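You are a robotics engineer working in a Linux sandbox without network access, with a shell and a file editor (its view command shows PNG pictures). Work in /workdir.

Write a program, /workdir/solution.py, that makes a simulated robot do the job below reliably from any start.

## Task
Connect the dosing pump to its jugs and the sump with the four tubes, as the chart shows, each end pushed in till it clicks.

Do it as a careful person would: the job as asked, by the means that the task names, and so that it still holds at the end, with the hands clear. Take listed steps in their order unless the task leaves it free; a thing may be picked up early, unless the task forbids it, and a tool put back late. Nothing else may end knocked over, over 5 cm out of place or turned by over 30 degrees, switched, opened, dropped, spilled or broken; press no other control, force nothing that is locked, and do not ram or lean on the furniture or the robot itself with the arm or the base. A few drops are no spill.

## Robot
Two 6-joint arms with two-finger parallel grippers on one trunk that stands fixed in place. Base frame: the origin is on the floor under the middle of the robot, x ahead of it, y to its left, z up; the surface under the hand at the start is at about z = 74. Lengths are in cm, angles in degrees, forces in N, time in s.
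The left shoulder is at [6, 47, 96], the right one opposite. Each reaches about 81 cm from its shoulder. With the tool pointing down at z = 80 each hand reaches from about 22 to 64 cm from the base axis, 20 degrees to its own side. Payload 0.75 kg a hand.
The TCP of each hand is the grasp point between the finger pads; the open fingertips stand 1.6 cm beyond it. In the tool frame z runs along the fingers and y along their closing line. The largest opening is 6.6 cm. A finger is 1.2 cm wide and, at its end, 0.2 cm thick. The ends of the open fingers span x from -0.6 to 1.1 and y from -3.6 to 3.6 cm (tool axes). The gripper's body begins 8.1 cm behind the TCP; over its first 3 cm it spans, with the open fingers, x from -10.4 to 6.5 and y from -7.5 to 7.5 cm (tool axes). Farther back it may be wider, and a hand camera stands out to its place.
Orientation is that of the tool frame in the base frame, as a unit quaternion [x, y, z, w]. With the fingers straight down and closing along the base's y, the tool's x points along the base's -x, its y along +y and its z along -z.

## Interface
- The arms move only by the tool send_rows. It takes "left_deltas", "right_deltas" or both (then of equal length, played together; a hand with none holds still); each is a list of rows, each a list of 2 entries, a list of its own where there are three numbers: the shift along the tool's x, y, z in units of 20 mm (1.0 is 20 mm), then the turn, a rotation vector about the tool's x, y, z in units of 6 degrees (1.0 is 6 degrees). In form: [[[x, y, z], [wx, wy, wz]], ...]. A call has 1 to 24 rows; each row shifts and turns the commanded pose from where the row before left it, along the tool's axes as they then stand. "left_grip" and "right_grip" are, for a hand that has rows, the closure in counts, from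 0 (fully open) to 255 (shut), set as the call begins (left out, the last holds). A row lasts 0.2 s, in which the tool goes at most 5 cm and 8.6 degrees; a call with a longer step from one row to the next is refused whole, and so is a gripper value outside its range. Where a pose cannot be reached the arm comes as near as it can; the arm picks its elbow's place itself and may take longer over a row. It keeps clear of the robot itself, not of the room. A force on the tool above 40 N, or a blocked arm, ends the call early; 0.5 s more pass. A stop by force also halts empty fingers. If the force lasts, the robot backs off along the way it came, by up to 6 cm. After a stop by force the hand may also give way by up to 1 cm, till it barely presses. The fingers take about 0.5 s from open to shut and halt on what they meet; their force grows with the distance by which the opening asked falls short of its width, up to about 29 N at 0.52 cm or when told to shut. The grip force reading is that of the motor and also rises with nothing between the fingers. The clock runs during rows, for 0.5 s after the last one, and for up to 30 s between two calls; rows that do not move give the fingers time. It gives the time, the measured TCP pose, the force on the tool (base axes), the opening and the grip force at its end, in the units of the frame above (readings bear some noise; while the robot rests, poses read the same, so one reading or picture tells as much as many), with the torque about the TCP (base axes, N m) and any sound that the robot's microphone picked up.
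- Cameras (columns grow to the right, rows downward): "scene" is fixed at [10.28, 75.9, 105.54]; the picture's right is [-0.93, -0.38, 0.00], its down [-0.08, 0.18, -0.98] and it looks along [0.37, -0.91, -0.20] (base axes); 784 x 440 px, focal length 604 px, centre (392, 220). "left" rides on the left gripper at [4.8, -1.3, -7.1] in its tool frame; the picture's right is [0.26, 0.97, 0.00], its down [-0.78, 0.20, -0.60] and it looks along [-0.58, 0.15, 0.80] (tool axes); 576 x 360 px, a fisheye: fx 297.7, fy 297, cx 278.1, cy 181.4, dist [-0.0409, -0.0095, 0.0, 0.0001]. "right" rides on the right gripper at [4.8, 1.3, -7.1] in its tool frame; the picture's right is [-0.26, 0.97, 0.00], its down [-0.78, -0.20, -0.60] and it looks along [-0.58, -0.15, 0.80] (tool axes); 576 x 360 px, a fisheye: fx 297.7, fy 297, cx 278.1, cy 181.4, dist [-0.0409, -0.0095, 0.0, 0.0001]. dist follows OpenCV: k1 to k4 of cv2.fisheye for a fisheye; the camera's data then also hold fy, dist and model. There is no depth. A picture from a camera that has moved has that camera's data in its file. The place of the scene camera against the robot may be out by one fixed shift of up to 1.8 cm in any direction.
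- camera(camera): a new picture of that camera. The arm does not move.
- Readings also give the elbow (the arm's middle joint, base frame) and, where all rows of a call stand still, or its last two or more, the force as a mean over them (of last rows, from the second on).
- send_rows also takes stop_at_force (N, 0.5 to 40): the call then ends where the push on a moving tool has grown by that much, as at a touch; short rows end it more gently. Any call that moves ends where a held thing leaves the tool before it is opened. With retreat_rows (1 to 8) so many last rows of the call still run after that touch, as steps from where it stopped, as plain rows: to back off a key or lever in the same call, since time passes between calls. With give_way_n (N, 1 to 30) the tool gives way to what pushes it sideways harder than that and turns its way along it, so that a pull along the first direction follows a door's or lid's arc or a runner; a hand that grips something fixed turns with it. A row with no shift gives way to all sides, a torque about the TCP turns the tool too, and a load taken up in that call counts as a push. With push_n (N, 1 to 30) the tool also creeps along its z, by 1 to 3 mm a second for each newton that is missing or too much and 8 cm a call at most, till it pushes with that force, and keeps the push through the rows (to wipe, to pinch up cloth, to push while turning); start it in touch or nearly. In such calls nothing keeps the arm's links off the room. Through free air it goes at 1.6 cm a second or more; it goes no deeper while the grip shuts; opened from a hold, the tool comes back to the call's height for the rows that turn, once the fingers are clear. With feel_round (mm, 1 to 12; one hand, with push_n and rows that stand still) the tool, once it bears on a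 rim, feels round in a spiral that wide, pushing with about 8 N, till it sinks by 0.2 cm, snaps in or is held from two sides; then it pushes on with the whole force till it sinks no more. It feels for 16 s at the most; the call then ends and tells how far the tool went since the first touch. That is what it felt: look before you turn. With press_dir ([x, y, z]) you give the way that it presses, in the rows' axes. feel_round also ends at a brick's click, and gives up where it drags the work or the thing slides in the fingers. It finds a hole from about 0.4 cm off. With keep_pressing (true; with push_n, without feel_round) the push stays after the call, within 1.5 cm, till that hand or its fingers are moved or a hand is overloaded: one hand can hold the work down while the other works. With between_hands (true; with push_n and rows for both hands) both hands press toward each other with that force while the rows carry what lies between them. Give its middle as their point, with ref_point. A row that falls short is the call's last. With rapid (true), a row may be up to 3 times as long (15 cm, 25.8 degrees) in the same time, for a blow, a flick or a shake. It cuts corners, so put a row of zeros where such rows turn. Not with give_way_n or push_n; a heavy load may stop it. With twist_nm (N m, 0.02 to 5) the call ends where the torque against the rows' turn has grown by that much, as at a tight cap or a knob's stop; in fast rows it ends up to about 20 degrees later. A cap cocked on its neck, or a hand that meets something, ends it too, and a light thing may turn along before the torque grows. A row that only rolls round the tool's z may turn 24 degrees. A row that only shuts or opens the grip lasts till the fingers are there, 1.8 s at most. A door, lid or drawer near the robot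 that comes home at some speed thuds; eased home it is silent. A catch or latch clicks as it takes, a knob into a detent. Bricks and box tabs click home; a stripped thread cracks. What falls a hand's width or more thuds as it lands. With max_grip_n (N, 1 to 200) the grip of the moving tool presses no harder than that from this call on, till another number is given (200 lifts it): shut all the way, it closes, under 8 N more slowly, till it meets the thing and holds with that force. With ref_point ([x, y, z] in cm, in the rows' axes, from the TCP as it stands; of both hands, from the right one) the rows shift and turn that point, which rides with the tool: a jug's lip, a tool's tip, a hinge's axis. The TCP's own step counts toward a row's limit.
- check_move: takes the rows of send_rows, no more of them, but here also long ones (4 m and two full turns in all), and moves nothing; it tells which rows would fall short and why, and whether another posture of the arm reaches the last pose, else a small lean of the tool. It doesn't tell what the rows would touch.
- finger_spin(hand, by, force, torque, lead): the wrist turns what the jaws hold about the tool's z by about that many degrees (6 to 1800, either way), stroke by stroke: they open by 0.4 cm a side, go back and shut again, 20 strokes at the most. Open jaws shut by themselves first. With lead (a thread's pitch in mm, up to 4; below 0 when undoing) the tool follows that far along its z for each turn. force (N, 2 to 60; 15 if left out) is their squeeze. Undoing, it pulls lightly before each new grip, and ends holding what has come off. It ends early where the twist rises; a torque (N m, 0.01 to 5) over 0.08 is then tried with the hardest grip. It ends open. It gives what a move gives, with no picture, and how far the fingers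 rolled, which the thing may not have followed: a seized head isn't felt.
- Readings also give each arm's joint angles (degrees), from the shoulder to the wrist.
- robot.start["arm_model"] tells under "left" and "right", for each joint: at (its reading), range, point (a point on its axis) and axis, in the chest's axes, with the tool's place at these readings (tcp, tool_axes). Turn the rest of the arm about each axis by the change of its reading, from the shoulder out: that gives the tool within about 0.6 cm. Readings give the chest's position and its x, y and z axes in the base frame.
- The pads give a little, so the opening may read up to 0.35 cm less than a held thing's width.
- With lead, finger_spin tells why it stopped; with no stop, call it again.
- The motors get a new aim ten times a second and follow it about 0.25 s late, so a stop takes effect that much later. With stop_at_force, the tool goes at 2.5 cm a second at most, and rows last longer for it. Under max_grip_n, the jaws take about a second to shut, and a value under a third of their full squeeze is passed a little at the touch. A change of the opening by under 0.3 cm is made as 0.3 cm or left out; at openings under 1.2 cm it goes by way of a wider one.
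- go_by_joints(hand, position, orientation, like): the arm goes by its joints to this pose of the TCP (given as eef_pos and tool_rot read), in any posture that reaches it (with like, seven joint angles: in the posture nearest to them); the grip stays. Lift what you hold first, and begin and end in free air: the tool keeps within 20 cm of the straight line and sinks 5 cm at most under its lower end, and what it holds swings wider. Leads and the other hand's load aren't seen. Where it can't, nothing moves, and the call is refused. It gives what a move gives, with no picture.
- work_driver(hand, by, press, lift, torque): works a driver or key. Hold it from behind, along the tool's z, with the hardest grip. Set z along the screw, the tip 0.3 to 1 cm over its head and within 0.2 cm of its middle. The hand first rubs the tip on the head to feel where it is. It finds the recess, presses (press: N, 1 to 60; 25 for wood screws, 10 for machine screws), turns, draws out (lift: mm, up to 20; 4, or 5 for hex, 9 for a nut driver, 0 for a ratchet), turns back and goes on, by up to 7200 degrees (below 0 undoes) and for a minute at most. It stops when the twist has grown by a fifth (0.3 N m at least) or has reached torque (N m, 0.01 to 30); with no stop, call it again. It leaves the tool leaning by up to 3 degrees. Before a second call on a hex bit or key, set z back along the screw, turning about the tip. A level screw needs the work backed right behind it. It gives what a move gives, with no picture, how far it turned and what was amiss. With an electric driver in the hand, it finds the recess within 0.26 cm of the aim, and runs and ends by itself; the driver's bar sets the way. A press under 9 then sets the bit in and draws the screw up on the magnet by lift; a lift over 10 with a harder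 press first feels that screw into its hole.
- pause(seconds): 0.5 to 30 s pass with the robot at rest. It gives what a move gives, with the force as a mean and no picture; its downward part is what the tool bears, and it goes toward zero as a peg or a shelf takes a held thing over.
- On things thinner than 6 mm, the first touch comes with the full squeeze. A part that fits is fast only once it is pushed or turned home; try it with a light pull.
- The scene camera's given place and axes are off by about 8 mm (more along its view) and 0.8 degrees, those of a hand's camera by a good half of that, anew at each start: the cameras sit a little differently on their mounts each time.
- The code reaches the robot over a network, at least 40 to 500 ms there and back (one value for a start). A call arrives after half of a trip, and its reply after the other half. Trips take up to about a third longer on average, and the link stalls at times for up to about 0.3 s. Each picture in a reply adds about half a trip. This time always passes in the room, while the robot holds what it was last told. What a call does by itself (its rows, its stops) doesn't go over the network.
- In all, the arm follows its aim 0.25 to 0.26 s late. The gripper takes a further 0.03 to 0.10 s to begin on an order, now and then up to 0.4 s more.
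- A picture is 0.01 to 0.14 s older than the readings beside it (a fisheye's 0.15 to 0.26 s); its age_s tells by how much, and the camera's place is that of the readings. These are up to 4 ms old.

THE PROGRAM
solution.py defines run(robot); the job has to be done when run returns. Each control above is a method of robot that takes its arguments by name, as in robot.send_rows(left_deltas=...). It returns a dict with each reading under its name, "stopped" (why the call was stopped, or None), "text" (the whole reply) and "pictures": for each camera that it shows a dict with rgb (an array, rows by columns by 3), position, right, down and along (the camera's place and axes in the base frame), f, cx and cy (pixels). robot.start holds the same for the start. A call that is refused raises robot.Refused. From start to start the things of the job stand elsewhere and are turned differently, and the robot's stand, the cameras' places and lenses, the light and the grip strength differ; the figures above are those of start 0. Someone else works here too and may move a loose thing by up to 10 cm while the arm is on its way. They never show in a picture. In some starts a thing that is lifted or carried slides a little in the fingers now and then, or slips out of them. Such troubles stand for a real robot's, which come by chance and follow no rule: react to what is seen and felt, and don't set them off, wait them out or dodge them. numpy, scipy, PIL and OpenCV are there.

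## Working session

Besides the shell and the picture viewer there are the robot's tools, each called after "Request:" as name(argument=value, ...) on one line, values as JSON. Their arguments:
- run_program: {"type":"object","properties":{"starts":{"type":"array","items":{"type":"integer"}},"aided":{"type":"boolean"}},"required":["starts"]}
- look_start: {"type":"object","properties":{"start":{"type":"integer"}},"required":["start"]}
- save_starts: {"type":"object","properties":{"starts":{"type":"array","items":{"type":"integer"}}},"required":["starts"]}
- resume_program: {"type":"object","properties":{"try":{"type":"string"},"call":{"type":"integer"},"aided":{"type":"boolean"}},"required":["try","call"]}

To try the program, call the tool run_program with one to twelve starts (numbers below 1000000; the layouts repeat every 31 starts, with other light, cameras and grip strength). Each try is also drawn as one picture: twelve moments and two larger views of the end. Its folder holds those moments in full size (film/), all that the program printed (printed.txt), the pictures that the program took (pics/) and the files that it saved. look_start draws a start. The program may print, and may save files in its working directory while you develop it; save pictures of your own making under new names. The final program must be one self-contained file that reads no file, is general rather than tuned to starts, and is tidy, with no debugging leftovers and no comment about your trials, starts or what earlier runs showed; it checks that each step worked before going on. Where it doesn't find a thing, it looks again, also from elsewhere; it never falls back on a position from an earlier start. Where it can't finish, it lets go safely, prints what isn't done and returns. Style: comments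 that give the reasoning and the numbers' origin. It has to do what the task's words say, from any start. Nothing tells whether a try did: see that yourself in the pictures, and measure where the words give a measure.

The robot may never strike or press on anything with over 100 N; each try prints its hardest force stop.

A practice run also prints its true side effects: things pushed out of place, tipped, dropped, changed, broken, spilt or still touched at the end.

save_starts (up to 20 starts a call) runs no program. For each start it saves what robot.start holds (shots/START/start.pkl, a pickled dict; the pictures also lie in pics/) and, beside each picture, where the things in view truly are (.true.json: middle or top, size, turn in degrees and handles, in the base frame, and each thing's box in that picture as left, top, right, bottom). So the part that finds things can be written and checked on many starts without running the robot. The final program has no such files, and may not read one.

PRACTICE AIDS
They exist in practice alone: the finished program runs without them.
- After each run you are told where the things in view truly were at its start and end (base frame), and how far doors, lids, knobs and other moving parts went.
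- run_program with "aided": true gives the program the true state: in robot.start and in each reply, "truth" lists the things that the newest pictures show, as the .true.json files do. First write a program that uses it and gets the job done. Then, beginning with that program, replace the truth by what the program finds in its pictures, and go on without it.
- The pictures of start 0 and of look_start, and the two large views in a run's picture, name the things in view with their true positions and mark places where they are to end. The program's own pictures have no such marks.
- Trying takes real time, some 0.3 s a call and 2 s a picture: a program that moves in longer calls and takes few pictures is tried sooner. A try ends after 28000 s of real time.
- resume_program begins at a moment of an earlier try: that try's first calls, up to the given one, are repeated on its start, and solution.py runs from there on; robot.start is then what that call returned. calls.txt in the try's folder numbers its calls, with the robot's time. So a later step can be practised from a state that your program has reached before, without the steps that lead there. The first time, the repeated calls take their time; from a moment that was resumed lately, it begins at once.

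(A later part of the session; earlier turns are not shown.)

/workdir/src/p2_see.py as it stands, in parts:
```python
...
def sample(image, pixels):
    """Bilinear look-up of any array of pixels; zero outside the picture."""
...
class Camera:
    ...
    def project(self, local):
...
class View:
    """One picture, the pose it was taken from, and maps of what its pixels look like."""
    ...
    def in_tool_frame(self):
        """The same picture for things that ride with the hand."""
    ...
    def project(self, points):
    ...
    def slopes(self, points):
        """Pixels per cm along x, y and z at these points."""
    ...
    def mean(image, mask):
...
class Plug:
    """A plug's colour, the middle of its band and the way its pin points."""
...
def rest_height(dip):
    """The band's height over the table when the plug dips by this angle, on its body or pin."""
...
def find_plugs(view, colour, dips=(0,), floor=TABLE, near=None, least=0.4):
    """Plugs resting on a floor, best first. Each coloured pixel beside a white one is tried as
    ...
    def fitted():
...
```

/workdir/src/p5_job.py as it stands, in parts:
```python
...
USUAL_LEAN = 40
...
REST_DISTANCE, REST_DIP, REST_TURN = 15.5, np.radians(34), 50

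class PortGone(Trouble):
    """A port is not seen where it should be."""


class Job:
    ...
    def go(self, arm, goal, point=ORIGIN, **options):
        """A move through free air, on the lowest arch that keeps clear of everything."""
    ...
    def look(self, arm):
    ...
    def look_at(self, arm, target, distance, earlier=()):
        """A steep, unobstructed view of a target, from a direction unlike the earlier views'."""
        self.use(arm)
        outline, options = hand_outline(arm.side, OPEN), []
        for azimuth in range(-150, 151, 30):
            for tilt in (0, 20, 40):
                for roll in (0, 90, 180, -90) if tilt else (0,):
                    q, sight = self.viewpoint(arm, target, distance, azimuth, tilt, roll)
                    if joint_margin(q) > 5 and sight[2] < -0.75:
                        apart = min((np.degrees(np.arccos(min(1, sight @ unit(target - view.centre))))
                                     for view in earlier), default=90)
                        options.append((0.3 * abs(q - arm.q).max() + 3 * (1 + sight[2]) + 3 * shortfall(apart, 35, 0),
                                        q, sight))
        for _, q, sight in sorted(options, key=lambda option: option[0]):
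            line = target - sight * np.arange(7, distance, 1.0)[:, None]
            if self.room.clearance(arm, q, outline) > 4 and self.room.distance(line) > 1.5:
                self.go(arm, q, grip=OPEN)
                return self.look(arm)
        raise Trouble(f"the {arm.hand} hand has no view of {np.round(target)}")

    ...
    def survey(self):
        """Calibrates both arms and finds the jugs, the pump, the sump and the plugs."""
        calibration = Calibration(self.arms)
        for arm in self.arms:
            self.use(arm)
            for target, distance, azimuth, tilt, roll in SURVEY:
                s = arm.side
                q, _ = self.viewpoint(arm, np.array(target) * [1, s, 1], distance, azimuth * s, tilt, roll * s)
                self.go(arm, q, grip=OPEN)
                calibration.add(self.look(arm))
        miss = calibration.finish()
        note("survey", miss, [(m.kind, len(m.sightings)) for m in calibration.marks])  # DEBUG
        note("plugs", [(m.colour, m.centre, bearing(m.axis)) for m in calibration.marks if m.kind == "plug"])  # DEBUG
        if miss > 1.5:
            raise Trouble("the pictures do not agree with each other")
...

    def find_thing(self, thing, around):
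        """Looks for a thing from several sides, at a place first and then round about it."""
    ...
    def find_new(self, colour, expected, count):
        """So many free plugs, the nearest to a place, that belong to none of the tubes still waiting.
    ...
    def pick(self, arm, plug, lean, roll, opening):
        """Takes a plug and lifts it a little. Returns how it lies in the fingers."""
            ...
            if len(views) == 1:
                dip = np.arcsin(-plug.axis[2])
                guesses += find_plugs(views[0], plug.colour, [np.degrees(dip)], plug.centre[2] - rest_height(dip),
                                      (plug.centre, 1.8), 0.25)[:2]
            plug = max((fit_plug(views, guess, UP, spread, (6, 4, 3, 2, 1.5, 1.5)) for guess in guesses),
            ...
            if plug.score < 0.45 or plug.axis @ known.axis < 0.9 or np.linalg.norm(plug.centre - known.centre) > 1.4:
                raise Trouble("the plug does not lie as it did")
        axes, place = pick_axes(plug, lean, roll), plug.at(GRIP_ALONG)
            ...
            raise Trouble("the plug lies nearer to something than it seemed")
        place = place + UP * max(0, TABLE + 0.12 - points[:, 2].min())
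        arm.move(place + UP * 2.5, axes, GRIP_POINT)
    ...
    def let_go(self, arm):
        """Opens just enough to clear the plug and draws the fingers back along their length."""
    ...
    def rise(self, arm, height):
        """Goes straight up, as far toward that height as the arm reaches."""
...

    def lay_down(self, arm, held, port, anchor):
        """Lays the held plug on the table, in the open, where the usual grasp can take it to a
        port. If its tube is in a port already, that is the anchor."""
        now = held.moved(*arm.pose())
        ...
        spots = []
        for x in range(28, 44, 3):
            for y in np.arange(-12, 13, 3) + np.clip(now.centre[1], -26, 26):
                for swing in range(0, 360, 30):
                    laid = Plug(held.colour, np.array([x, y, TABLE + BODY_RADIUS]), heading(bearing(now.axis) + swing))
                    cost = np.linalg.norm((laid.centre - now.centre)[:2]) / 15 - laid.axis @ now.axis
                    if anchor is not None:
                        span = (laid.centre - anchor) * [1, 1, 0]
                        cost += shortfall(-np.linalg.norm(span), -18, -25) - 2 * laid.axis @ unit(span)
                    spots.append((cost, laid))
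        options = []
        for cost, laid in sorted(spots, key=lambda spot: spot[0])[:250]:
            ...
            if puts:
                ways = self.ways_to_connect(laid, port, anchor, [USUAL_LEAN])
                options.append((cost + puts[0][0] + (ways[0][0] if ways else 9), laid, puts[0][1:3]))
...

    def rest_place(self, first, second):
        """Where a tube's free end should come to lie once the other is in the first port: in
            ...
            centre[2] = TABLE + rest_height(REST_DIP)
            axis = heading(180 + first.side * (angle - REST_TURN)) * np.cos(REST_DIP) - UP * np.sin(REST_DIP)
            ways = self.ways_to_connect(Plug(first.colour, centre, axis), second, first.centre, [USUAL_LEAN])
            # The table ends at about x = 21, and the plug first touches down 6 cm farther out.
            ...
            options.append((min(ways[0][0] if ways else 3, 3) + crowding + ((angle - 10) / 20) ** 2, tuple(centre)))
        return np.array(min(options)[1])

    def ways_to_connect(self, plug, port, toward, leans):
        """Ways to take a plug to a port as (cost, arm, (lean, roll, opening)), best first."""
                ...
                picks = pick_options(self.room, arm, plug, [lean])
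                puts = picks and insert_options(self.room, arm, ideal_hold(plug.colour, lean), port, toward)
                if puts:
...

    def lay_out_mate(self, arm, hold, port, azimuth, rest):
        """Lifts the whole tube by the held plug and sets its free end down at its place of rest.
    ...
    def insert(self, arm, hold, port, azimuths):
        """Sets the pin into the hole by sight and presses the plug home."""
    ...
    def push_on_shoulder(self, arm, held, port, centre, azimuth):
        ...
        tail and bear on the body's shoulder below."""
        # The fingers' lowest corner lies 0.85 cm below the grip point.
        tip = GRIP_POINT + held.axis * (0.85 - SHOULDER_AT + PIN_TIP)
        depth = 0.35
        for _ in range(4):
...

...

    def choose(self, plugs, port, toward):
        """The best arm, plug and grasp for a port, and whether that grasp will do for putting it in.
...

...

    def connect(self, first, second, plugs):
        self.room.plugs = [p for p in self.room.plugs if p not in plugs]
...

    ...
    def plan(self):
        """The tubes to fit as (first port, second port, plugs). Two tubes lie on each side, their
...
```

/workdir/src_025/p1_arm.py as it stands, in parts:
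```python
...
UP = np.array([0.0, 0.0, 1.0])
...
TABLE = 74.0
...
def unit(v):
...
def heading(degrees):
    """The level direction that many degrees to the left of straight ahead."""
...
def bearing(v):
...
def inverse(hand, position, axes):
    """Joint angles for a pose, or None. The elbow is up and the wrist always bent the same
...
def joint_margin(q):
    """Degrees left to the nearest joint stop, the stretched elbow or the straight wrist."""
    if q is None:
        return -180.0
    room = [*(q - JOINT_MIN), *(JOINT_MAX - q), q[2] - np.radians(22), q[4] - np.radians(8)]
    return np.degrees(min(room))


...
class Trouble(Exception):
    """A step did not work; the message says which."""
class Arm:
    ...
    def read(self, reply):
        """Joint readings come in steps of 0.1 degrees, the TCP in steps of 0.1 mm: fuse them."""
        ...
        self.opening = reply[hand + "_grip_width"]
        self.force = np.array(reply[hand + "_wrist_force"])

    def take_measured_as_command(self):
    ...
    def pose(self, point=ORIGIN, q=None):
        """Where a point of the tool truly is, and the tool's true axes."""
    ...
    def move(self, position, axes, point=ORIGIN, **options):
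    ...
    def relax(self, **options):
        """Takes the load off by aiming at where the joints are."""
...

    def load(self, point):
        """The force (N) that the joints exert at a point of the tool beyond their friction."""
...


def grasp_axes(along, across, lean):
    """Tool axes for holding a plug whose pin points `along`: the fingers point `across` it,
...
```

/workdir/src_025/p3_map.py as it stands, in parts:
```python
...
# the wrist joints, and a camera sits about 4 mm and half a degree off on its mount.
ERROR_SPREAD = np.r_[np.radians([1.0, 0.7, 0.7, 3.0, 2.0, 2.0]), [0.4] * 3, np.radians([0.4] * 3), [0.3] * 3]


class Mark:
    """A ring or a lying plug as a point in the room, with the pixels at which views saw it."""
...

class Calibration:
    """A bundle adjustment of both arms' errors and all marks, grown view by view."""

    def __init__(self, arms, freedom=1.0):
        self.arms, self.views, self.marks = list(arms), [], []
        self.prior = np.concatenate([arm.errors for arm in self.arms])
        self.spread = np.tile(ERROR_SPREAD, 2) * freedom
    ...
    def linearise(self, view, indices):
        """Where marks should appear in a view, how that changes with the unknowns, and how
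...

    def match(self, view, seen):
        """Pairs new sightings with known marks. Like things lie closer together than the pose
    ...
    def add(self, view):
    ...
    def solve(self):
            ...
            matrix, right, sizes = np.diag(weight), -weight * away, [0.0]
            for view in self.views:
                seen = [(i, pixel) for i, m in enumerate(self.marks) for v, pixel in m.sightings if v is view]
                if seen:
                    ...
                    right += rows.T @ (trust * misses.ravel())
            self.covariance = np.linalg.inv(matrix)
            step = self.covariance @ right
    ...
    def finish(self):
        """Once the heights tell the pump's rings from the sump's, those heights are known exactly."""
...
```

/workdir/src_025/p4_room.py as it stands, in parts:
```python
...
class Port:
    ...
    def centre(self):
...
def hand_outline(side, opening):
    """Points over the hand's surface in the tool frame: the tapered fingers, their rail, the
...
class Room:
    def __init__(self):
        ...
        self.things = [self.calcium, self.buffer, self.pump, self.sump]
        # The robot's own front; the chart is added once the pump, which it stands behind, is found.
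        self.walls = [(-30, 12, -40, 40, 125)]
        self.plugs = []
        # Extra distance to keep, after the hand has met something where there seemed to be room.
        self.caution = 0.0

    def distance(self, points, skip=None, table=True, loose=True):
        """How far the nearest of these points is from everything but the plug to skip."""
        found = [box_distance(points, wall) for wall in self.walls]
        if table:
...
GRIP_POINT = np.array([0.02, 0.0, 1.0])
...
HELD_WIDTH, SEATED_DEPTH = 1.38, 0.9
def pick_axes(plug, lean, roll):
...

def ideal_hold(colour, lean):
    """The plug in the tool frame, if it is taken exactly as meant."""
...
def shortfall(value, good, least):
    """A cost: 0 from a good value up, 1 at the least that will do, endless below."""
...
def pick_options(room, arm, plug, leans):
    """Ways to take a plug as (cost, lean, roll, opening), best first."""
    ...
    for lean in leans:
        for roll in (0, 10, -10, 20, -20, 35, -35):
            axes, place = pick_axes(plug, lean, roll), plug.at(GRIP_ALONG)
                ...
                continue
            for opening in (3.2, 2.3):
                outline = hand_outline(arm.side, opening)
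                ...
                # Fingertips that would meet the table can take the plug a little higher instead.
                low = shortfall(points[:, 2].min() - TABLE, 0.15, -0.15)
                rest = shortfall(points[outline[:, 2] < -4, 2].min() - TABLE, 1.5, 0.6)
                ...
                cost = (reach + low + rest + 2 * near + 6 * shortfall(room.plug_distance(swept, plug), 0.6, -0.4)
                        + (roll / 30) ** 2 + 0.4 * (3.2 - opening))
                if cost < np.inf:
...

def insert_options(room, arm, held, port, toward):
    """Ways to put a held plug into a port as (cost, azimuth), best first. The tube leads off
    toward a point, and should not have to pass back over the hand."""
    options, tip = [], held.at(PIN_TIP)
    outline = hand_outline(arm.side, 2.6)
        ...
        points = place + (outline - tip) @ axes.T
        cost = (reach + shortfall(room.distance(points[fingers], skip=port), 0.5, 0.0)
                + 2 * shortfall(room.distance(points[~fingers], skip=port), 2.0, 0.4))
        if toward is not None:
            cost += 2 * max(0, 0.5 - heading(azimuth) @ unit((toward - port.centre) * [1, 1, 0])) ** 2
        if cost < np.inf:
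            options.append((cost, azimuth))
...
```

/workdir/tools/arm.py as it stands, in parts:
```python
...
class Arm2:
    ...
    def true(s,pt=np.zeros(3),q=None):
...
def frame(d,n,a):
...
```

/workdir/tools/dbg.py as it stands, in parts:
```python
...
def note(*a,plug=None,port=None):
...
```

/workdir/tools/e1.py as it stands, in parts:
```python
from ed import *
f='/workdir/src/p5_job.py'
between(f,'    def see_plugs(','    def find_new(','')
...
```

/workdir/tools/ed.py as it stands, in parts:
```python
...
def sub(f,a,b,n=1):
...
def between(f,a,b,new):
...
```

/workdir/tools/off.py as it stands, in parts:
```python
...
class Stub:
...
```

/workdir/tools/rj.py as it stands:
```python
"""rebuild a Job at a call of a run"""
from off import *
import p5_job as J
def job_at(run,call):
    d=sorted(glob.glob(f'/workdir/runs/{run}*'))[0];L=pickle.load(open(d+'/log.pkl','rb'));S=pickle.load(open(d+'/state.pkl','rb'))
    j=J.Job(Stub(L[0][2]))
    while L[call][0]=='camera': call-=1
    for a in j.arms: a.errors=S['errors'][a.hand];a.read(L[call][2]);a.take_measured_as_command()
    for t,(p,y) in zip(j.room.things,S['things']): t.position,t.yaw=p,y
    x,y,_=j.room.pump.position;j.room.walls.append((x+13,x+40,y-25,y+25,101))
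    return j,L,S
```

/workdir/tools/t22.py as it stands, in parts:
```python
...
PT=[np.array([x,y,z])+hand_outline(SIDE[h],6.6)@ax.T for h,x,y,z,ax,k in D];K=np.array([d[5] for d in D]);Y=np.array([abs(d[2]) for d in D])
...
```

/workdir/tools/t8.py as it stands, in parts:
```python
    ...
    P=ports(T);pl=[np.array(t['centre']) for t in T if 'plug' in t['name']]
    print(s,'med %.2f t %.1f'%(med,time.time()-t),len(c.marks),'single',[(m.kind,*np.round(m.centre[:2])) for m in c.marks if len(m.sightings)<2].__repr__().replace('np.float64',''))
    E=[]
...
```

```bash
cd /workdir/tools && cat > e2.py <<'E'
from ed import *
f='/workdir/src/p3_map.py'
sub(f,'''np.radians([0.4] * 3), [0.3] * 3]
''','''np.radians([0.4] * 3), [0.3] * 3]
# The corners of the open fingers that stand out farthest in the picture, in the tool frame.
FINGERTIPS = np.array([[0.77, 3.4, 1.77], [0.77, -3.4, 1.77]])
''')
sub(f,'''class Calibration:
''','''def find_fingertips(views):
    """The fingertips' pixels. The fingers are all that stays dark in one camera's views."""
    light = np.percentile([view.image.mean(2) for view in views], 75, axis=0).astype(np.float32)
    view, window = views[0].in_tool_frame(), np.stack(np.mgrid[-45:45:0.25, -45:45:0.25], -1)
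    found = []
    for tip in FINGERTIPS:
        pixel, beyond = view.project(np.array([tip, tip + [0.1, -0.02 * tip[1], 0.15]]))
        patch = sample(light, pixel + window)
        dark = (pixel + window)[patch <= np.percentile(patch, (3, 80)).mean()]
        found.append(dark[np.argmax(dark @ (beyond - pixel))])
    return np.array(found)


class Calibration:
''')
sub(f,'''        self.arms, self.views, self.marks = list(arms), [], []
''','''        self.arms, self.views, self.marks, self.fingertips = list(arms), [], [], []
''')
sub(f,'''    def match(self, view, seen):''','''    def add_fingertips(self, arm):
        """They tell where the camera sits on its mount far better than things in the room do."""
        views = [view for view in self.views if view.camera.arm is arm]
        self.fingertips.append((views[0], find_fingertips(views)))

    def linearise_fingertips(self, view):
        view = view.in_tool_frame()
        rows = np.zeros((2, 2, 30 + 3 * len(self.marks)))
        first = 15 * self.arms.index(view.camera.arm) + 6
        for row, tip, slope in zip(rows, FINGERTIPS, view.slopes(FINGERTIPS)):
            row[:, first:first + 6] = -slope @ np.hstack([np.eye(3), np.cross(np.eye(3), tip - view.centre).T])
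        return view.project(FINGERTIPS), rows, np.full(2, 0.7)

    def match(self, view, seen):''')
between(f,'''            for view in self.views:
                seen = [(i, pixel)''','''            self.covariance = np.linalg.inv''','''            groups = [(pixels, *self.linearise_fingertips(view)) for view, pixels in self.fingertips]
            for view in self.views:
                seen = {i: pixel for i, m in enumerate(self.marks) for v, pixel in m.sightings if v is view}
                if seen:
                    groups.append((np.array(list(seen.values())), *self.linearise(view, list(seen))))
            for pixels, expected, rows, noise in groups:
                misses, rows = pixels - expected, rows.reshape(-1, size)
                sizes += list(np.linalg.norm(misses, axis=1) / noise)
                trust = np.repeat(1 / (noise ** 2 + (misses ** 2).sum(1) / 9), 2)
                matrix += rows.T @ (rows * trust[:, None])
                right += rows.T @ (trust * misses.ravel())
''')
f='/workdir/src/p5_job.py'
sub(f,'''                calibration.add(self.look(arm))
''','''                calibration.add(self.look(arm))
            calibration.add_fingertips(arm)
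''')
E
python e2.py; cat > t28.py <<'E'
from off import *
import p5_job as J
from p1_arm import *
for f in sorted(sum((glob.glob(f'/workdir/v/sv/{g}*') for g in sys.argv[1].split(',')),[])):
    start,err,W,ys=pickle.load(open(f,'rb'));j=J.Job(Stub(start));A={a.hand:a for a in j.arms};cal=J.Calibration(j.arms);T={}
    for i,(c,h,r,rgb,truth) in enumerate(W):
        A[h].read(r);cal.add(J.View(j.cameras[A[h]],rgb))
        if i%11==10: cal.add_fingertips(A[h])
        for t in truth: T[t['name'],tuple(t['centre'])]=t
    miss=cal.finish()
    P=[np.array(t['centre']) for t in T.values() if 'plug' in t['name']]
    E=[min((m.centre+.6*m.axis-p for p in P),key=np.linalg.norm) for m in cal.marks if m.kind=='plug' and len(m.sightings)>1]
    print(f.split('start')[1][:-4],'miss %.2f'%miss,len(E),'plug err',np.mean(E,0),np.std(E,0),*[(A[h].errors[6:9]-err[h][6:9]) for h in A],'tip px',[np.abs(px-cal.linearise_fingertips(v)[0]).max().round(1).item() for v,px in cal.fingertips],flush=True)
E
time python t28.py 025
```

```text
100 miss 0.44 8 plug err [-0.04  0.17 -0.11] [0.04 0.06 0.02] [ 0.03  0.03 -0.04] [ 0.08 -0.02  0.06] tip px [0.6, 1.2]
101 miss 0.35 8 plug err [ 0.06 -0.1  -0.1 ] [0.05 0.04 0.02] [-0.04 -0.13  0.01] [-0.02  0.03 -0.03] tip px [0.7, 0.6]
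102 miss 0.34 8 plug err [ 0.15  0.13 -0.05] [0.03 0.04 0.02] [-0.   -0.05 -0.02] [0.01 0.05 0.03] tip px [0.8, 0.5]
103 miss 0.41 8 plug err [ 0.04  0.14 -0.05] [0.1  0.05 0.02] [ 0.02 -0.07  0.01] [0.04 0.07 0.1 ] tip px [1.4, 0.6]
104 miss 0.76 8 plug err [ 0.21  0.16 -0.1 ] [0.04 0.04 0.02] [ 0.06 -0.03  0.33] [ 0.03 -0.02  0.04] tip px [1.8, 0.5]
105 miss 0.42 8 plug err [ 0.24 -0.24 -0.13] [0.12 0.08 0.01] [-0.01 -0.05  0.05] [ 0.04 -0.02  0.06] tip px [0.4, 0.3]
108 miss 0.66 8 plug err [-0.1   0.24 -0.04] [0.09 0.02 0.02] [0.01 0.03 0.05] [0.03 0.01 0.09] tip px [0.5, 0.5]
109 miss 0.68 8 plug err [-0.49 -0.2  -0.07] [0.09 0.05 0.02] [0.02 0.01 0.08] [ 0.1  -0.06  0.15] tip px [0.3, 0.5]
95 miss 0.38 8 plug err [ 0.02 -0.39 -0.08] [0.12 0.11 0.02] [ 0.02 -0.05  0.01] [ 0.03 -0.05 -0.01] tip px [0.6, 0.6]
96 miss 0.37 8 plug err [-0.12  0.04 -0.08] [0.06 0.06 0.05] [-0.02 -0.02 -0.05] [ 0.02 -0.06 -0.04] tip px [0.4, 0.5]
98 miss 0.33 8 plug err [ 0.28  0.24 -0.06] [0.09 0.04 0.04] [-0.02 -0.02  0.02] [0.01 0.   0.07] tip px [0.2, 0.7]
99 miss 0.75 8 plug err [-0.12  0.13 -0.09] [0.03 0.06 0.02] [-0.18 -0.14  0.38] [ 0.02 -0.08 -0.04] tip px [1.4, 0.3]
real	1m59.049s
user	1m47.132s
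sys	0m3.321s
```

```bash
cd /workdir/tools && cat >> t22.py <<'E'
print()
rows=[]
for (h,x,y,z,ax,k),dd,pts in zip(D,d,PT):
    if dd>1.0:
        q=inverse(h,np.array([x,y,z]),ax)
        if q is None: continue
        S=SHOULDER[h];out=hand_outline(SIDE[h],6.6);body=pts[out[:,2]>-14]
        rows.append((np.degrees(q[2]),k,np.hypot(*(body-S)[:,:2].T).min(),np.linalg.norm(body-S+[0,0,5],axis=1).min(),x,y,z))
rows=np.array(sorted(rows,key=lambda r:r[2]));np.set_printoptions(precision=1,suppress=True)
print(rows[:60])
E
python t22.py | tail -62; python - <<'E'
import glob,json,numpy as np
for d in sorted(glob.glob('/workdir/shots/*'),key=lambda s:int(s.split('/')[-1])):
    P={}
    for f in glob.glob(d+'/**/*.true.json',recursive=True):
        T=json.load(open(f));T=T if isinstance(T,list) else T.get('things',T)
        for t in T:
            if 'plug' in t['name']: P[tuple(t['centre'][:2])]=1
    print(d.split('/')[-1],[p for p in sorted(P) if p[0]<29],end='; ')
E
```

```text
right 23.4 -37.2 91.1 d 5.0 wrist [ 13.4 -49.1 103.6] [-16. -43. 171.  67.  50.  22.]

[[166.2   1.    5.    5.6  19.9 -36.6  89.3]
 [162.2   1.    6.2   6.3  22.6 -33.7  90.7]
 [161.1   1.    6.8   7.1  20.4  36.7  87.1]
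 [170.7   1.    7.2   7.2  23.4 -37.2  91.1]
 [172.4   1.    7.4   7.4  19.9 -31.7  89.6]
 [162.3   1.    7.5   8.6  20.4  35.9  88.1]
 [162.5   1.    7.6   7.7  22.1 -37.1  84.7]
 [153.4   1.    8.4   8.4  19.3  29.7  87.5]
 [160.2   1.    8.6   8.7  22.5  37.5  85.3]
 [158.4   1.    9.    9.   22.9 -29.7  86.8]
 [161.9   1.    9.1   9.1  21.1  31.5  86.9]
 [169.6   1.    9.2   9.4  24.4  34.5  86.2]
 [164.7   1.    9.5   9.7  26.2  33.3  88.4]
 [161.4   1.    9.6   9.7  24.7  30.2  88.6]
 [159.4   1.    9.7   9.8  21.2 -27.8  87.8]
 [151.8   1.    9.7   9.8  22.2  35.6  88. ]
 [161.6   1.    9.9  10.   22.2 -26.6  88.1]
 [169.4   1.   10.   10.   26.8  34.6  86.3]
 [162.8   1.   10.2  10.5  20.2  29.7  87.2]
 [155.9   1.   10.7  11.1  24.4 -37.8  79.8]
 [154.6   1.   11.5  12.3  23.2 -37.7  77.3]
 [147.3   0.   12.4  15.3  25.4 -38.   73. ]
 [167.2   1.   12.6  13.5  23.7 -28.9  84.1]
 [160.4   1.   12.8  13.9  24.8 -30.6  81.6]
 [142.7   0.   12.9  16.2  21.1 -32.9  73. ]
 [159.6   1.   13.1  14.2  25.7 -31.2  80.1]
 [141.5   0.   13.2  16.8  25.1  34.5  73. ]
 [139.1   1.   13.4  13.5  19.6  36.5  84. ]
 [153.1   0.   13.5  18.3  27.6 -33.4  73. ]
 [141.8   0.   13.7  15.5  22.5  36.9  73. ]
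 [147.7   0.   13.7  19.7  27.2 -28.2  73. ]
 [165.4   1.   13.7  15.2  27.5 -31.2  81.1]
 [144.8   0.   14.1  16.7  23.2 -31.2  73. ]
 [138.3   0.   14.3  18.2  24.6  29.5  73. ]
 [138.    0.   14.4  17.4  23.9 -36.6  73. ]
 [143.9   0.   14.5  19.5  27.7  37.7  73. ]
 [148.2   0.   14.6  17.   26.4 -35.2  73. ]
 [146.8   0.   14.8  16.6  25.1 -34.7  73. ]
 [143.1   0.   15.1  18.1  27.4  33.8  73. ]
 [139.    0.   15.1  17.7  23.2  32.5  73. ]
 [144.3   0.   15.5  17.7  23.3 -30.3  73. ]
 [155.6   1.   16.6  18.3  26.8  26.5  78.8]
 [133.9   0.   16.8  18.9  26.2  36.4  73. ]
 [136.5   0.   16.9  18.4  25.7 -36.2  73. ]
 [136.    0.   17.   19.4  27.3 -33.7  73. ]
 [125.5   0.   17.   20.3  23.6  35.9  73. ]
 [135.1   0.   17.4  20.   22.3  27.7  73. ]
 [147.8   0.   17.4  20.6  25.7 -26.4  73. ]
 [128.5   0.   17.5  19.6  24.5 -34.4  73. ]
 [133.2   0.   17.6  19.3  24.5 -32.8  73. ]
 [139.8   0.   17.8  20.8  23.4 -25.2  73. ]
 [135.9   0.   17.9  19.5  28.  -36.   73. ]
 [131.3   0.   18.2  19.9  26.5  35.1  73. ]
 [131.8   0.   18.2  20.8  27.2 -32.4  73. ]
 [135.4   0.   18.7  21.7  22.9  24.5  73. ]
 [133.2   0.   18.8  20.3  26.9 -33.6  73. ]
 [137.3   0.   18.8  21.8  27.   26.5  73. ]
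 [129.4   0.   18.9  21.4  24.6  28.4  73. ]
 [129.5   0.   19.   21.4  27.3 -29.8  73. ]
 [135.9   0.   19.   21.   25.4  27.5  73. ]]
0 [(26.5, -22.7), (28.7, 8.7)]; 1 []; 2 [(28.9, -25.7)]; 3 [(27.6, -28.7)]; 4 [(24.0, 6.9), (28.1, 21.6), (28.5, 8.1)]; 5 [(22.1, -33.6), (22.6, 1.5), (25.3, -12.9), (26.6, -32.8), (27.1, 2.3)]; 6 []; 7 []; 8 []; 9 []; 10 [(23.6, -20.1), (26.9, 4.0), (28.2, -20.0)]; 11 [(23.1, -1.2), (25.2, -11.4), (27.6, -0.1)]; 12 []; 13 []; 14 []; 15 []; 16 []; 17 [(28.6, 10.9)]; 18 []; 19 [(28.3, 5.2)]; 20 []; 21 []; 22 []; 23 [(25.5, -4.6), (27.0, 17.6)]; 24 []; 25 [(28.9, -19.1)]; 26 []; 27 [(25.1, 3.2), (26.7, -21.7)]; 28 [(28.8, 8.6)]; 29 []; 30 [(24.2, -9.9), (25.8, 2.8), (28.8, -10.7)]; 
```

```bash
cd /workdir/tools && cat > t29.py <<'E'
from off import *
for d in sorted(sum((glob.glob(f'/workdir/runs/{g}*') for g in sys.argv[1].split(',')),[])):
    L=pickle.load(open(d+'/log.pkl','rb'))
    Q=[(r[h+'_joint angles'][3],i,h[0]) for i,(n,k,r) in enumerate(L) for h in('left','right') if h+'_joint angles' in r and h+'_deltas' in k]
    print(d.split('start')[1],max(Q),end='; ')
E
python t29.py 024,025
cat > e3.py <<'E'
from ed import *
f='/workdir/src/p1_arm.py'
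sub(f,'''    """Degrees left to the nearest joint stop, the stretched elbow or the straight wrist."""''',
'''    """Degrees left to the nearest joint stop, the straight wrist, the stretched elbow, or the
    elbow folded so far that the hand meets its own shoulder."""''')
sub(f,'''q[2] - np.radians(22), q[4] - np.radians(8)]''','''q[4] - np.radians(8), q[2] - np.radians(22), np.radians(156) - q[2]]''')
between(f,'    def load(self, point):','def grasp_axes','\n')
sub(f,'''        self.force = np.array(reply[hand + "_wrist_force"])
''','''        self.force = np.array(reply[hand + "_wrist_force"])  # DEBUG
''')
f='/workdir/src/p4_room.py'
sub(f,'''        # The robot's own front; the chart is added once the pump, which it stands behind, is found.
        self.walls = [(-30, 12, -40, 40, 125)]
''','''        # The robot's trunk and its platform, as check_move outlines them. The chart is added
        # once the pump, which it stands behind, is found.
        self.walls = [(-30, 12, -40, 40, 125), (-30, 16.5, -60, 60, 83.7)]
''')
sub(f,'''        self.caution = 0.0

    def distance''','''        self.caution = 0.0
        # Grasps (lean, roll, arm) that have failed on the plug now being fitted.
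        self.failed = []

    def distance''')
sub(f,'''+ (roll / 30) ** 2 + 0.4 * (3.2 - opening))''','''+ (roll / 30) ** 2 + 0.4 * (3.2 - opening) + 1.5 * room.failed.count((arm, lean, roll)))''')
sub(f,'(lean, roll, arm) that','(arm, lean, roll) that')
between(f,'def insert_options(','    options, tip =','''class Lead:
    """How a plug's tube has to run once the plug is in. With the other end in a port already it
    runs to that anchor. Otherwise it should come down at a place of rest, and it curls to the
    side of the fingers (+1 or -1) on which it lay: a tube keeps its bend."""

    def __init__(self, toward, curl=0):
        self.toward, self.curl = toward, curl
        self.anchor = None if curl else toward

    def cost(self, port, azimuth):
        """The tube should neither pass back over the hand nor curl away from where it has to go."""
        way = unit((self.toward - port.centre) * [1, 1, 0])
        cost = 2 * max(0, 0.5 - heading(azimuth) @ way) ** 2
        if self.curl:
            cost += 5 * max(0, 0.7 - heading(azimuth + 90 * self.curl) @ way)
        return cost


def insert_options(room, arm, held, port, lead):
    """Ways to put a held plug into a port as (cost, azimuth), best first."""
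''')
sub(f,'''        cost = (reach + shortfall(room.distance(points[fingers], skip=port), 0.5, 0.0)
                + 2 * shortfall(room.distance(points[~fingers], skip=port), 2.0, 0.4))
        if toward is not None:
            cost += 2 * max(0, 0.5 - heading(azimuth) @ unit((toward - port.centre) * [1, 1, 0])) ** 2
''','''        cost = (reach + lead.cost(port, azimuth) + shortfall(room.distance(points[fingers], skip=port), 0.5, 0.0)
                + 2 * shortfall(room.distance(points[~fingers], skip=port), 2.0, 0.4))
''')
f='/workdir/src/p5_job.py'
sub(f,'''                        options.append((0.3 * abs(q - arm.q).max() + 3 * (1 + sight[2]) + 3 * shortfall(apart, 35, 0),
                                        q, sight))''','''                        # From behind, a plug that hangs from a port would be seen end-on.
                        options.append((0.3 * abs(q - arm.q).max() + 3 * (1 + sight[2]) + 3 * shortfall(apart, 35, 0)
                                        + 2 * max(0, -sight[0]), q, sight))''')
sub(f,'''                dip = np.arcsin(-plug.axis[2])
                guesses += find_plugs(views[0], plug.colour, [np.degrees(dip)], plug.centre[2] - rest_height(dip),
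                                      (plug.centre, 1.8), 0.25)[:2]''','''                guesses += find_plugs(views[0], plug.colour, [np.degrees(plug.dip)],
                                      plug.centre[2] - rest_height(plug.dip), (plug.centre, 1.8), 0.25)[:2]''')
sub(f,'''    def lay_down(self, arm, held, port, anchor):
        """Lays the held plug on the table, in the open, where the usual grasp can take it to a
        port. If its tube is in a port already, that is the anchor."""''','''    def lay_down(self, arm, held, port, lead):
        """Lays the held plug on the table, in the open, where the usual grasp can take it to a port."""''')
sub(f,'''                    if anchor is not None:
                        span = (laid.centre - anchor) * [1, 1, 0]''','''                    if lead.anchor is not None:
                        span = (laid.centre - lead.anchor) * [1, 1, 0]''')
sub(f,'self.ways_to_connect(laid, port, anchor, [USUAL_LEAN])','self.ways_to_connect(laid, port, lead, [USUAL_LEAN])')
sub(f,'def rest_place(self, first, second):','def rest_place(self, first, second, curl):')
sub(f,'''            axis = heading(180 + first.side * (angle - REST_TURN)) * np.cos(REST_DIP) - UP * np.sin(REST_DIP)
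            ways = self.ways_to_connect(Plug(first.colour, centre, axis), second, first.centre, [USUAL_LEAN])''',
'''            axis = heading(180 + first.side * angle + curl * REST_TURN) * np.cos(REST_DIP) - UP * np.sin(REST_DIP)
            ways = self.ways_to_connect(Plug(first.colour, centre, axis), second, Lead(first.centre), [USUAL_LEAN])''')
sub(f,'''        return np.array(min(options)[1])

    def ways_to_connect(self, plug, port, toward, leans):''','''        return np.array(min(options)[1])

    def ways_to_connect(self, plug, port, lead, leans):''')
sub(f,'ideal_hold(plug.colour, lean), port, toward)','ideal_hold(plug.colour, lean), port, lead)')
sub(f,'''        # The fingers' lowest corner lies 0.85 cm below the grip point.
        tip = GRIP_POINT + held.axis * (0.85 - SHOULDER_AT + PIN_TIP)
''','''        # The fingers' lowest corner lies 0.95 cm below the grip point and has to pass the tail.
        tip = GRIP_POINT + held.axis * (0.95 - SHOULDER_AT + PIN_TIP) + np.cross([0, 1, 0], held.axis) * 0.3
''')
between(f,'    def choose(','    def connect(','''    def choose(self, plugs, port, anchor, second):
        """The best arm, plug, grasp and lead for a port, and whether that grasp will do for putting
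        the plug in. One that lies too near something is taken more steeply and laid in the open."""
        ways, waiting = [], self.room.plugs
        for plug, mate in zip(plugs, plugs[::-1]):
            lead, odd = Lead(anchor), 0
            if second:
                curl = np.sign((mate.centre - plug.centre) @ pick_axes(plug, 0, 0)[:, 1])
                # The arm on the port's own side, reaching inward, needs the curl of the other sign.
                lead, odd = Lead(self.rest_place(port, second, curl), curl), curl == port.side
            self.room.plugs = waiting + plugs
            ways += [(1.5 * odd + cost, arm, plug, grasp, lead, True)
                     for cost, arm, grasp in self.ways_to_connect(plug, port, lead, (USUAL_LEAN, 33, 47))]
            ways += [(3 * odd + 4 + cost + ((lean - 20) / 40) ** 2, arm, plug, (lean, *grasp), lead, False)
                     for arm in self.arms
                     for cost, lean, *grasp in pick_options(self.room, arm, plug, (40, 30, 20, 10, 0, -10))]
            self.room.plugs = waiting
        if not ways:
            raise Trouble(f"the {port.colour} plug lies where it cannot be taken")
        note("way", port.name, *[(w[0], w[1].hand, w[2].centre, w[2].axis, w[3], w[5], w[4].curl) for w in [min(ways, key=lambda w: w[0])]])  # DEBUG
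        return min(ways, key=lambda way: way[0])[1:]

    def recover(self, arm, hold, port, lead):
        """Empties the hand after a mishap. Returns where the plug is likely to be."""
        arm.relax()
        if hold is not None and HELD_WIDTH / 2 < arm.opening < 2:
            self.rise(arm, 5)
            return self.lay_down(arm, hold.plug, port, lead)
        place = arm.pose(GRIP_POINT)[0]
        if arm.opening < 2:
            if place[2] < TABLE + 8:
                arm.move(place - UP * max(0, place[2] - TABLE - 2.5), arm.pose()[1], GRIP_POINT, step=1)
            self.let_go(arm)
        self.rise(arm, 8)
        return place

    def attach(self, port, plugs, around, anchor=None, second=None):
        """Gets one of a tube's free plugs into a port; if none is known, they are sought around
        a place. The tube's other end is either in a port already (the anchor) or still has to
        go to the second port. Returns where that end is."""
        self.room.caution, self.room.failed = 0.0, []
        for _ in range(8):
            count = 2 if second else 1
            if len(plugs) != count:
                plugs = self.find_new(port.colour, plugs[0].centre if plugs else around, count)
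            try:
                arm, plug, grasp, lead, direct = self.choose(plugs, port, anchor, second)
            except Trouble as trouble:
                print(f"{port.name}: {trouble}")
                plugs, around = [], plugs[0].centre
                continue
            plugs, hold = [], None
            try:
                hold = self.pick(arm, plug, *grasp)
                options = insert_options(self.room, arm, hold.plug, port, lead) if direct else []
                if not options:
                    around = self.lay_down(arm, hold.plug, port, lead)
                    continue
                azimuths = [options[0][1]] + [a for _, a in options if abs(a - options[0][1]) >= 30][:1]
                if second:
                    self.lay_out_mate(arm, hold, port, azimuths[0], lead.toward)
                self.insert(arm, hold, port, azimuths)
            except Trouble as trouble:
                print(f"{port.name}: {trouble}")
                if hold is None and not isinstance(trouble, PlugGone):
                    self.room.failed.append((arm, *grasp[:2]))
                if not port.taken:
                    around = self.recover(arm, hold, port, lead)
                    if isinstance(trouble, PortGone):
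                        self.find_thing(port.thing, port.centre)
                    continue
            self.let_go(arm)
            return lead.toward
        raise Trouble(f"no plug could be put into the {port.name}")

''')
sub(f,'''class PortGone(Trouble):''','''class PlugGone(Trouble):
    """A plug is not seen where it should be."""


class PortGone(Trouble):''')
sub(f,'raise Trouble("the plug does not lie as it did")','raise PlugGone("the plug does not lie as it did")')
E
python e3.py; grep -n "toward\|anchor" ../src/p5_job.py | head -40
```

```text
0 (148.8, 362, 'r'); 1 (124.8, 221, 'r'); 13 (127.1, 150, 'l'); 14 (147.1, 240, 'r'); 19 (148.2, 176, 'l'); 4 (147.1, 62, 'l'); 100 (134.6, 195, 'l'); 101 (130.2, 181, 'l'); 102 (144.8, 388, 'r'); 103 (147.9, 269, 'r'); 104 (147.0, 512, 'r'); 105 (130.8, 232, 'r'); 108 (136.5, 224, 'r'); 109 (129.2, 345, 'r'); 95 (142.0, 350, 'r'); 96 (134.9, 356, 'r'); 98 (154.2, 238, 'r'); 99 (150.6, 329, 'r'); 222:        """Goes straight up, as far toward that height as the arm reaches."""
240:                    if lead.anchor is not None:
241:                        span = (laid.centre - lead.anchor) * [1, 1, 0]
296:        open, and comes down with the tail leaning toward that place."""
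428:    def choose(self, plugs, port, anchor, second):
433:            lead, odd = Lead(anchor), 0
464:    def attach(self, port, plugs, around, anchor=None, second=None):
466:        a place. The tube's other end is either in a port already (the anchor) or still has to
474:                arm, plug, grasp, lead, direct = self.choose(plugs, port, anchor, second)
488:                    self.lay_out_mate(arm, hold, port, azimuths[0], lead.toward)
500:            return lead.toward
506:        self.attach(second, [], rest, anchor=first.centre)
```

```bash
cd /workdir/tools && cat > t30.py <<'E'
"""choose() for each tube right after the survey, from saved surveys"""
from off import *
import p5_job as J,time
from rj import job_at
for run in sys.argv[1].split(','):
    j,L,S=job_at(run,50);P=[n for n in S['notes'] if n[1][0]=='plugs'][0][1][1]
    j.room.plugs=[J.Plug(c,p,J.heading(b)) for c,p,b in P]
    for first,second,plugs in j.plan():
        j.room.plugs=[p for p in j.room.plugs if p not in plugs];t=time.time()
        arm,plug,grasp,lead,direct=j.choose(plugs,first,None,second)
        o=J.insert_options(j.room,arm,J.ideal_hold(plug.colour,grasp[0]),first,lead)
        print(run,first.name,first.centre[:2],arm.hand,plug.centre[:2],'h%.0f'%J.bearing(plug.axis),grasp,'curl',lead.curl,lead.toward[:2],direct,o[:1],'%.1fs'%(time.time()-t));first.taken=second.taken=True
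E
python t30.py 025_start96,025_start98,025_start103,025_start104,025_start99 | sed 's/np.float64//g'
```

```text
025_start96 buffer jug [54.19  8.17] left [ 29.51 -11.68] h-69 (40, -10, 2.3) curl -1.0 [38.69  8.17] True [((1.167964342242028), -80)] 1.1s
025_start96 calcium jug [51.2 18.9] left [40.29  6.59] h-121 (0, 0, 3.2) curl -1.0 [35.93 16.2 ] False [] 0.8s
025_start96 sump A [ 53.58 -28.6 ] right [ 27.74 -29.05] h124 (40, 0, 3.2) curl 1.0 [ 38.32 -25.9 ] True [((0.343312538192992), 110)] 1.0s
025_start96 sump B [ 52.74 -34.94] right [ 39.6  -22.27] h61 (40, 0, 3.2) curl 1.0 [ 37.48 -32.25] True [((0.1599304684697382), 100)] 1.0s
025_start98 buffer jug [39.41  1.96] left [27.15  3.13] h-79 (20, 0, 3.2) curl 1.0 [27.54 -8.  ] False [((8.254362525056909), -90)] 1.3s
025_start98 calcium jug [43.01 13.72] left [ 25.36 -12.11] h-75 (33, -10, 2.3) curl -1.0 [27.74 16.41] True [((0.24786959385958268), -110)] 1.2s
025_start98 sump A [ 43.09 -32.74] right [ 27.1 -33.2] h99 (40, 0, 3.2) curl -1.0 [ 29.67 -24.99] True [((1.2632020491867255), -110)] 0.9s
025_start98 sump B [ 43.15 -39.14] right [ 29.95 -24.94] h114 (40, -10, 2.3) curl 1.0 [ 28.58 -33.83] True [((0.07031478181634049), 100)] 1.3s
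025_start103 buffer jug [44.31  7.69] left [26.97  4.58] h-110 (40, 0, 3.2) curl -1.0 [29.75  2.39] True [((0.2399843058035878), -80)] 1.2s
025_start103 calcium jug [46.36 19.17] left [30.81 -8.17] h-90 (40, 0, 3.2) curl -1.0 [31.09 16.48] True [((0.02697328192335661), -110)] 1.1s
025_start103 sump A [ 47.35 -28.92] right [ 23.75 -20.56] h94 (40, 10, 3.2) curl 1.0 [ 32.08 -26.23] True [((0.343312538192992), 110)] 1.1s
025_start103 sump B [ 47.46 -35.32] right [ 37.64 -14.91] h97 (33, 0, 3.2) curl 1.0 [ 32.19 -32.62] True [((0.4269774276130249), 100)] 1.1s
025_start104 buffer jug [46.24  7.02] right [27.63  0.72] h-75 (10, 0, 3.2) curl 1.0 [31.68  1.72] False [((4.757177463172715), 70)] 1.2s
025_start104 calcium jug [46.4  19.46] left [ 33.6  -10.58] h-68 (40, 0, 2.3) curl -1.0 [31.13 16.77] True [((0.058106457307731535), -110)] 1.1s
025_start104 sump A [ 48.93 -29.72] right [ 25.37 -11.71] h91 (40, 0, 3.2) curl 1.0 [ 33.67 -27.03] True [((0.343312538192992), 110)] 1.0s
025_start104 sump B [ 48.45 -36.1 ] right [ 34.81 -24.8 ] h80 (40, 0, 3.2) curl 1.0 [ 33.18 -33.41] True [((0.13413260566564245), 100)] 1.1s
025_start99 buffer jug [56.12  1.58] left [31.23 -4.57] h-77 (40, -10, 2.3) curl -1.0 [40.85 -1.11] True [((0.7666144216658579), -80)] 1.0s
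025_start99 calcium jug [51.45 15.31] left [ 32.68 -13.88] h-109 (40, 0, 3.2) curl -1.0 [36.19 12.62] True [((0.02697328192335661), -110)] 1.0s
025_start99 sump A [ 52.08 -34.09] right [ 28.81 -29.41] h80 (40, 0, 3.2) curl 1.0 [ 36.82 -31.4 ] True [((0.343312538192992), 110)] 1.0s
025_start99 sump B [ 53.35 -40.37] right [ 40.82 -18.46] h88 (40, 0, 3.2) curl 1.0 [ 38.08 -37.68] True [((0.06988810412204416), 110)] 1.1s
```

```bash
cd /workdir/tools && cat > e4.py <<'E'
from ed import *
f='/workdir/src/p4_room.py'
sub(f,'for roll in (0, 10, -10, 20, -20, 35, -35):','for roll in (0, 10, -10, 17, -17, 24, -24, 35, -35):')
sub(f,'for opening in (3.2, 2.3):','for opening in (3.2, 2.4, 2.0):')
sub(f,'low = shortfall(points[:, 2].min() - TABLE, 0.15, -0.15)','low = 2 * shortfall(points[:, 2].min() - TABLE, 0.15, -0.33)')
sub(f,'0.4 * (3.2 - opening)','0.5 * (3.2 - opening) ** 2')
f='/workdir/src/p5_job.py'
sub(f,'TABLE + 0.12 - points','TABLE + 0.08 - points')
E
python e4.py; python t30.py 025_start96,025_start98,025_start103,025_start104 | sed 's/np.float64//g'; sed -i 's/re.search(r.\\((-?\\d+ -?\\d+) .,l).group(1),/re.search(r"\\((-?\\d+ -?\\d+) ",l).group(1)+(" curl"+l.split()[-1][:2] if l.split()[-1][:-1] in("1.00","-1.00") else ""),/' notes.py; grep -c curl notes.py
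```

```text
025_start96 buffer jug [54.19  8.17] left [ 29.51 -11.68] h-69 (40, -10, 2.4) curl -1.0 [38.69  8.17] True [((1.167964342242028), -80)] 2.1s
025_start96 calcium jug [51.2 18.9] left [40.29  6.59] h-121 (0, 0, 3.2) curl -1.0 [35.93 16.2 ] False [] 1.3s
025_start96 sump A [ 53.58 -28.6 ] right [ 27.74 -29.05] h124 (40, 0, 3.2) curl 1.0 [ 38.32 -25.9 ] True [((0.343312538192992), 110)] 1.8s
025_start96 sump B [ 52.74 -34.94] right [ 39.6  -22.27] h61 (40, 0, 3.2) curl 1.0 [ 37.48 -32.25] True [((0.1599304684697382), 100)] 1.9s
025_start98 buffer jug [39.41  1.96] left [22.59  2.27] h-78 (0, -17, 2.4) curl -1.0 [27.54 -8.  ] False [] 2.4s
025_start98 calcium jug [43.01 13.72] left [ 25.36 -12.11] h-75 (33, -17, 2.4) curl -1.0 [27.51 13.72] True [((0.08477384020903642), -110)] 2.3s
025_start98 sump A [ 43.09 -32.74] right [ 22.53 -33.99] h98 (40, 17, 2.4) curl 1.0 [ 28.53 -27.43] True [((0.343312538192992), 100)] 1.5s
025_start98 sump B [ 43.15 -39.14] right [ 29.95 -24.94] h114 (40, -10, 2.4) curl 1.0 [ 28.58 -33.83] True [((0.07031478181634049), 100)] 1.7s
025_start103 buffer jug [44.31  7.69] left [26.97  4.58] h-110 (40, 0, 3.2) curl -1.0 [29.75  2.39] True [((0.2399843058035878), -80)] 2.0s
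025_start103 calcium jug [46.36 19.17] left [30.81 -8.17] h-90 (40, 0, 3.2) curl -1.0 [31.09 16.48] True [((0.02697328192335661), -110)] 1.8s
025_start103 sump A [ 47.35 -28.92] right [ 23.75 -20.56] h94 (40, 10, 3.2) curl 1.0 [ 32.08 -26.23] True [((0.343312538192992), 110)] 1.6s
025_start103 sump B [ 47.46 -35.32] right [ 37.64 -14.91] h97 (33, 0, 3.2) curl 1.0 [ 32.19 -32.62] True [((0.4269774276130249), 100)] 1.8s
025_start104 buffer jug [46.24  7.02] right [23.1  -0.31] h-75 (0, -17, 2.4) curl -1.0 [30.98  4.33] False [] 2.2s
025_start104 calcium jug [46.4  19.46] left [ 33.6  -10.58] h-68 (40, -10, 2.4) curl -1.0 [31.13 16.77] True [((0.058106457307731535), -110)] 2.1s
025_start104 sump A [ 48.93 -29.72] right [ 25.37 -11.71] h91 (40, 0, 3.2) curl 1.0 [ 33.67 -27.03] True [((0.343312538192992), 110)] 1.7s
025_start104 sump B [ 48.45 -36.1 ] right [ 34.81 -24.8 ] h80 (40, 0, 3.2) curl 1.0 [ 33.18 -33.41] True [((0.13413260566564245), 100)] 1.9s
1
```

```bash
cd /workdir/tools && cat > e5.py <<'E'
from ed import *
f='/workdir/src/p5_job.py'
sub(f,'''    def lay_down(self, arm, held, port, lead):
        """Lays the held plug on the table, in the open, where the usual grasp can take it to a port."""''','''    def lay_down(self, arm, held, port, lead, mate=None):
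        """Lays the held plug on the table, in the open, where the usual grasp can take it to a
        port, and not across its mate if that still lies beside it."""''')
sub(f,'for x in range(28, 44, 3):','for x in range(26, 44, 2):')
sub(f,'for swing in range(0, 360, 30):','for swing in (0, 15, -15, *range(30, 331, 30)):')
sub(f,'''                    spots.append((cost, laid))
''','''                    if mate is not None:
                        cost += shortfall(lead.curl * side_offset(laid, mate), 4, 2)
                    spots.append((cost, laid))
''')
sub(f,'curl = np.sign((mate.centre - plug.centre) @ pick_axes(plug, 0, 0)[:, 1])','curl = np.sign(side_offset(plug, mate))')
sub(f,'''            plugs, hold = [], None
            try:''','''            mate, plugs, hold = next((p for p in plugs if p is not plug), None), [], None
            try:''')
sub(f,'around = self.lay_down(arm, hold.plug, port, lead)\n                    continue','around = self.lay_down(arm, hold.plug, port, lead, mate)\n                    continue')
f='/workdir/src/p4_room.py'
sub(f,'''def ideal_hold(''','''def side_offset(plug, mate):
    """How far the mate lies along the closing line of fingers that take the plug."""
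    return (mate.centre - plug.centre) @ pick_axes(plug, 0, 0)[:, 1]


def ideal_hold(''')
E
python e5.py; cd ..; cp dev_solution.py solution.py; python tools/build.py
```

```text
1699 lines
```

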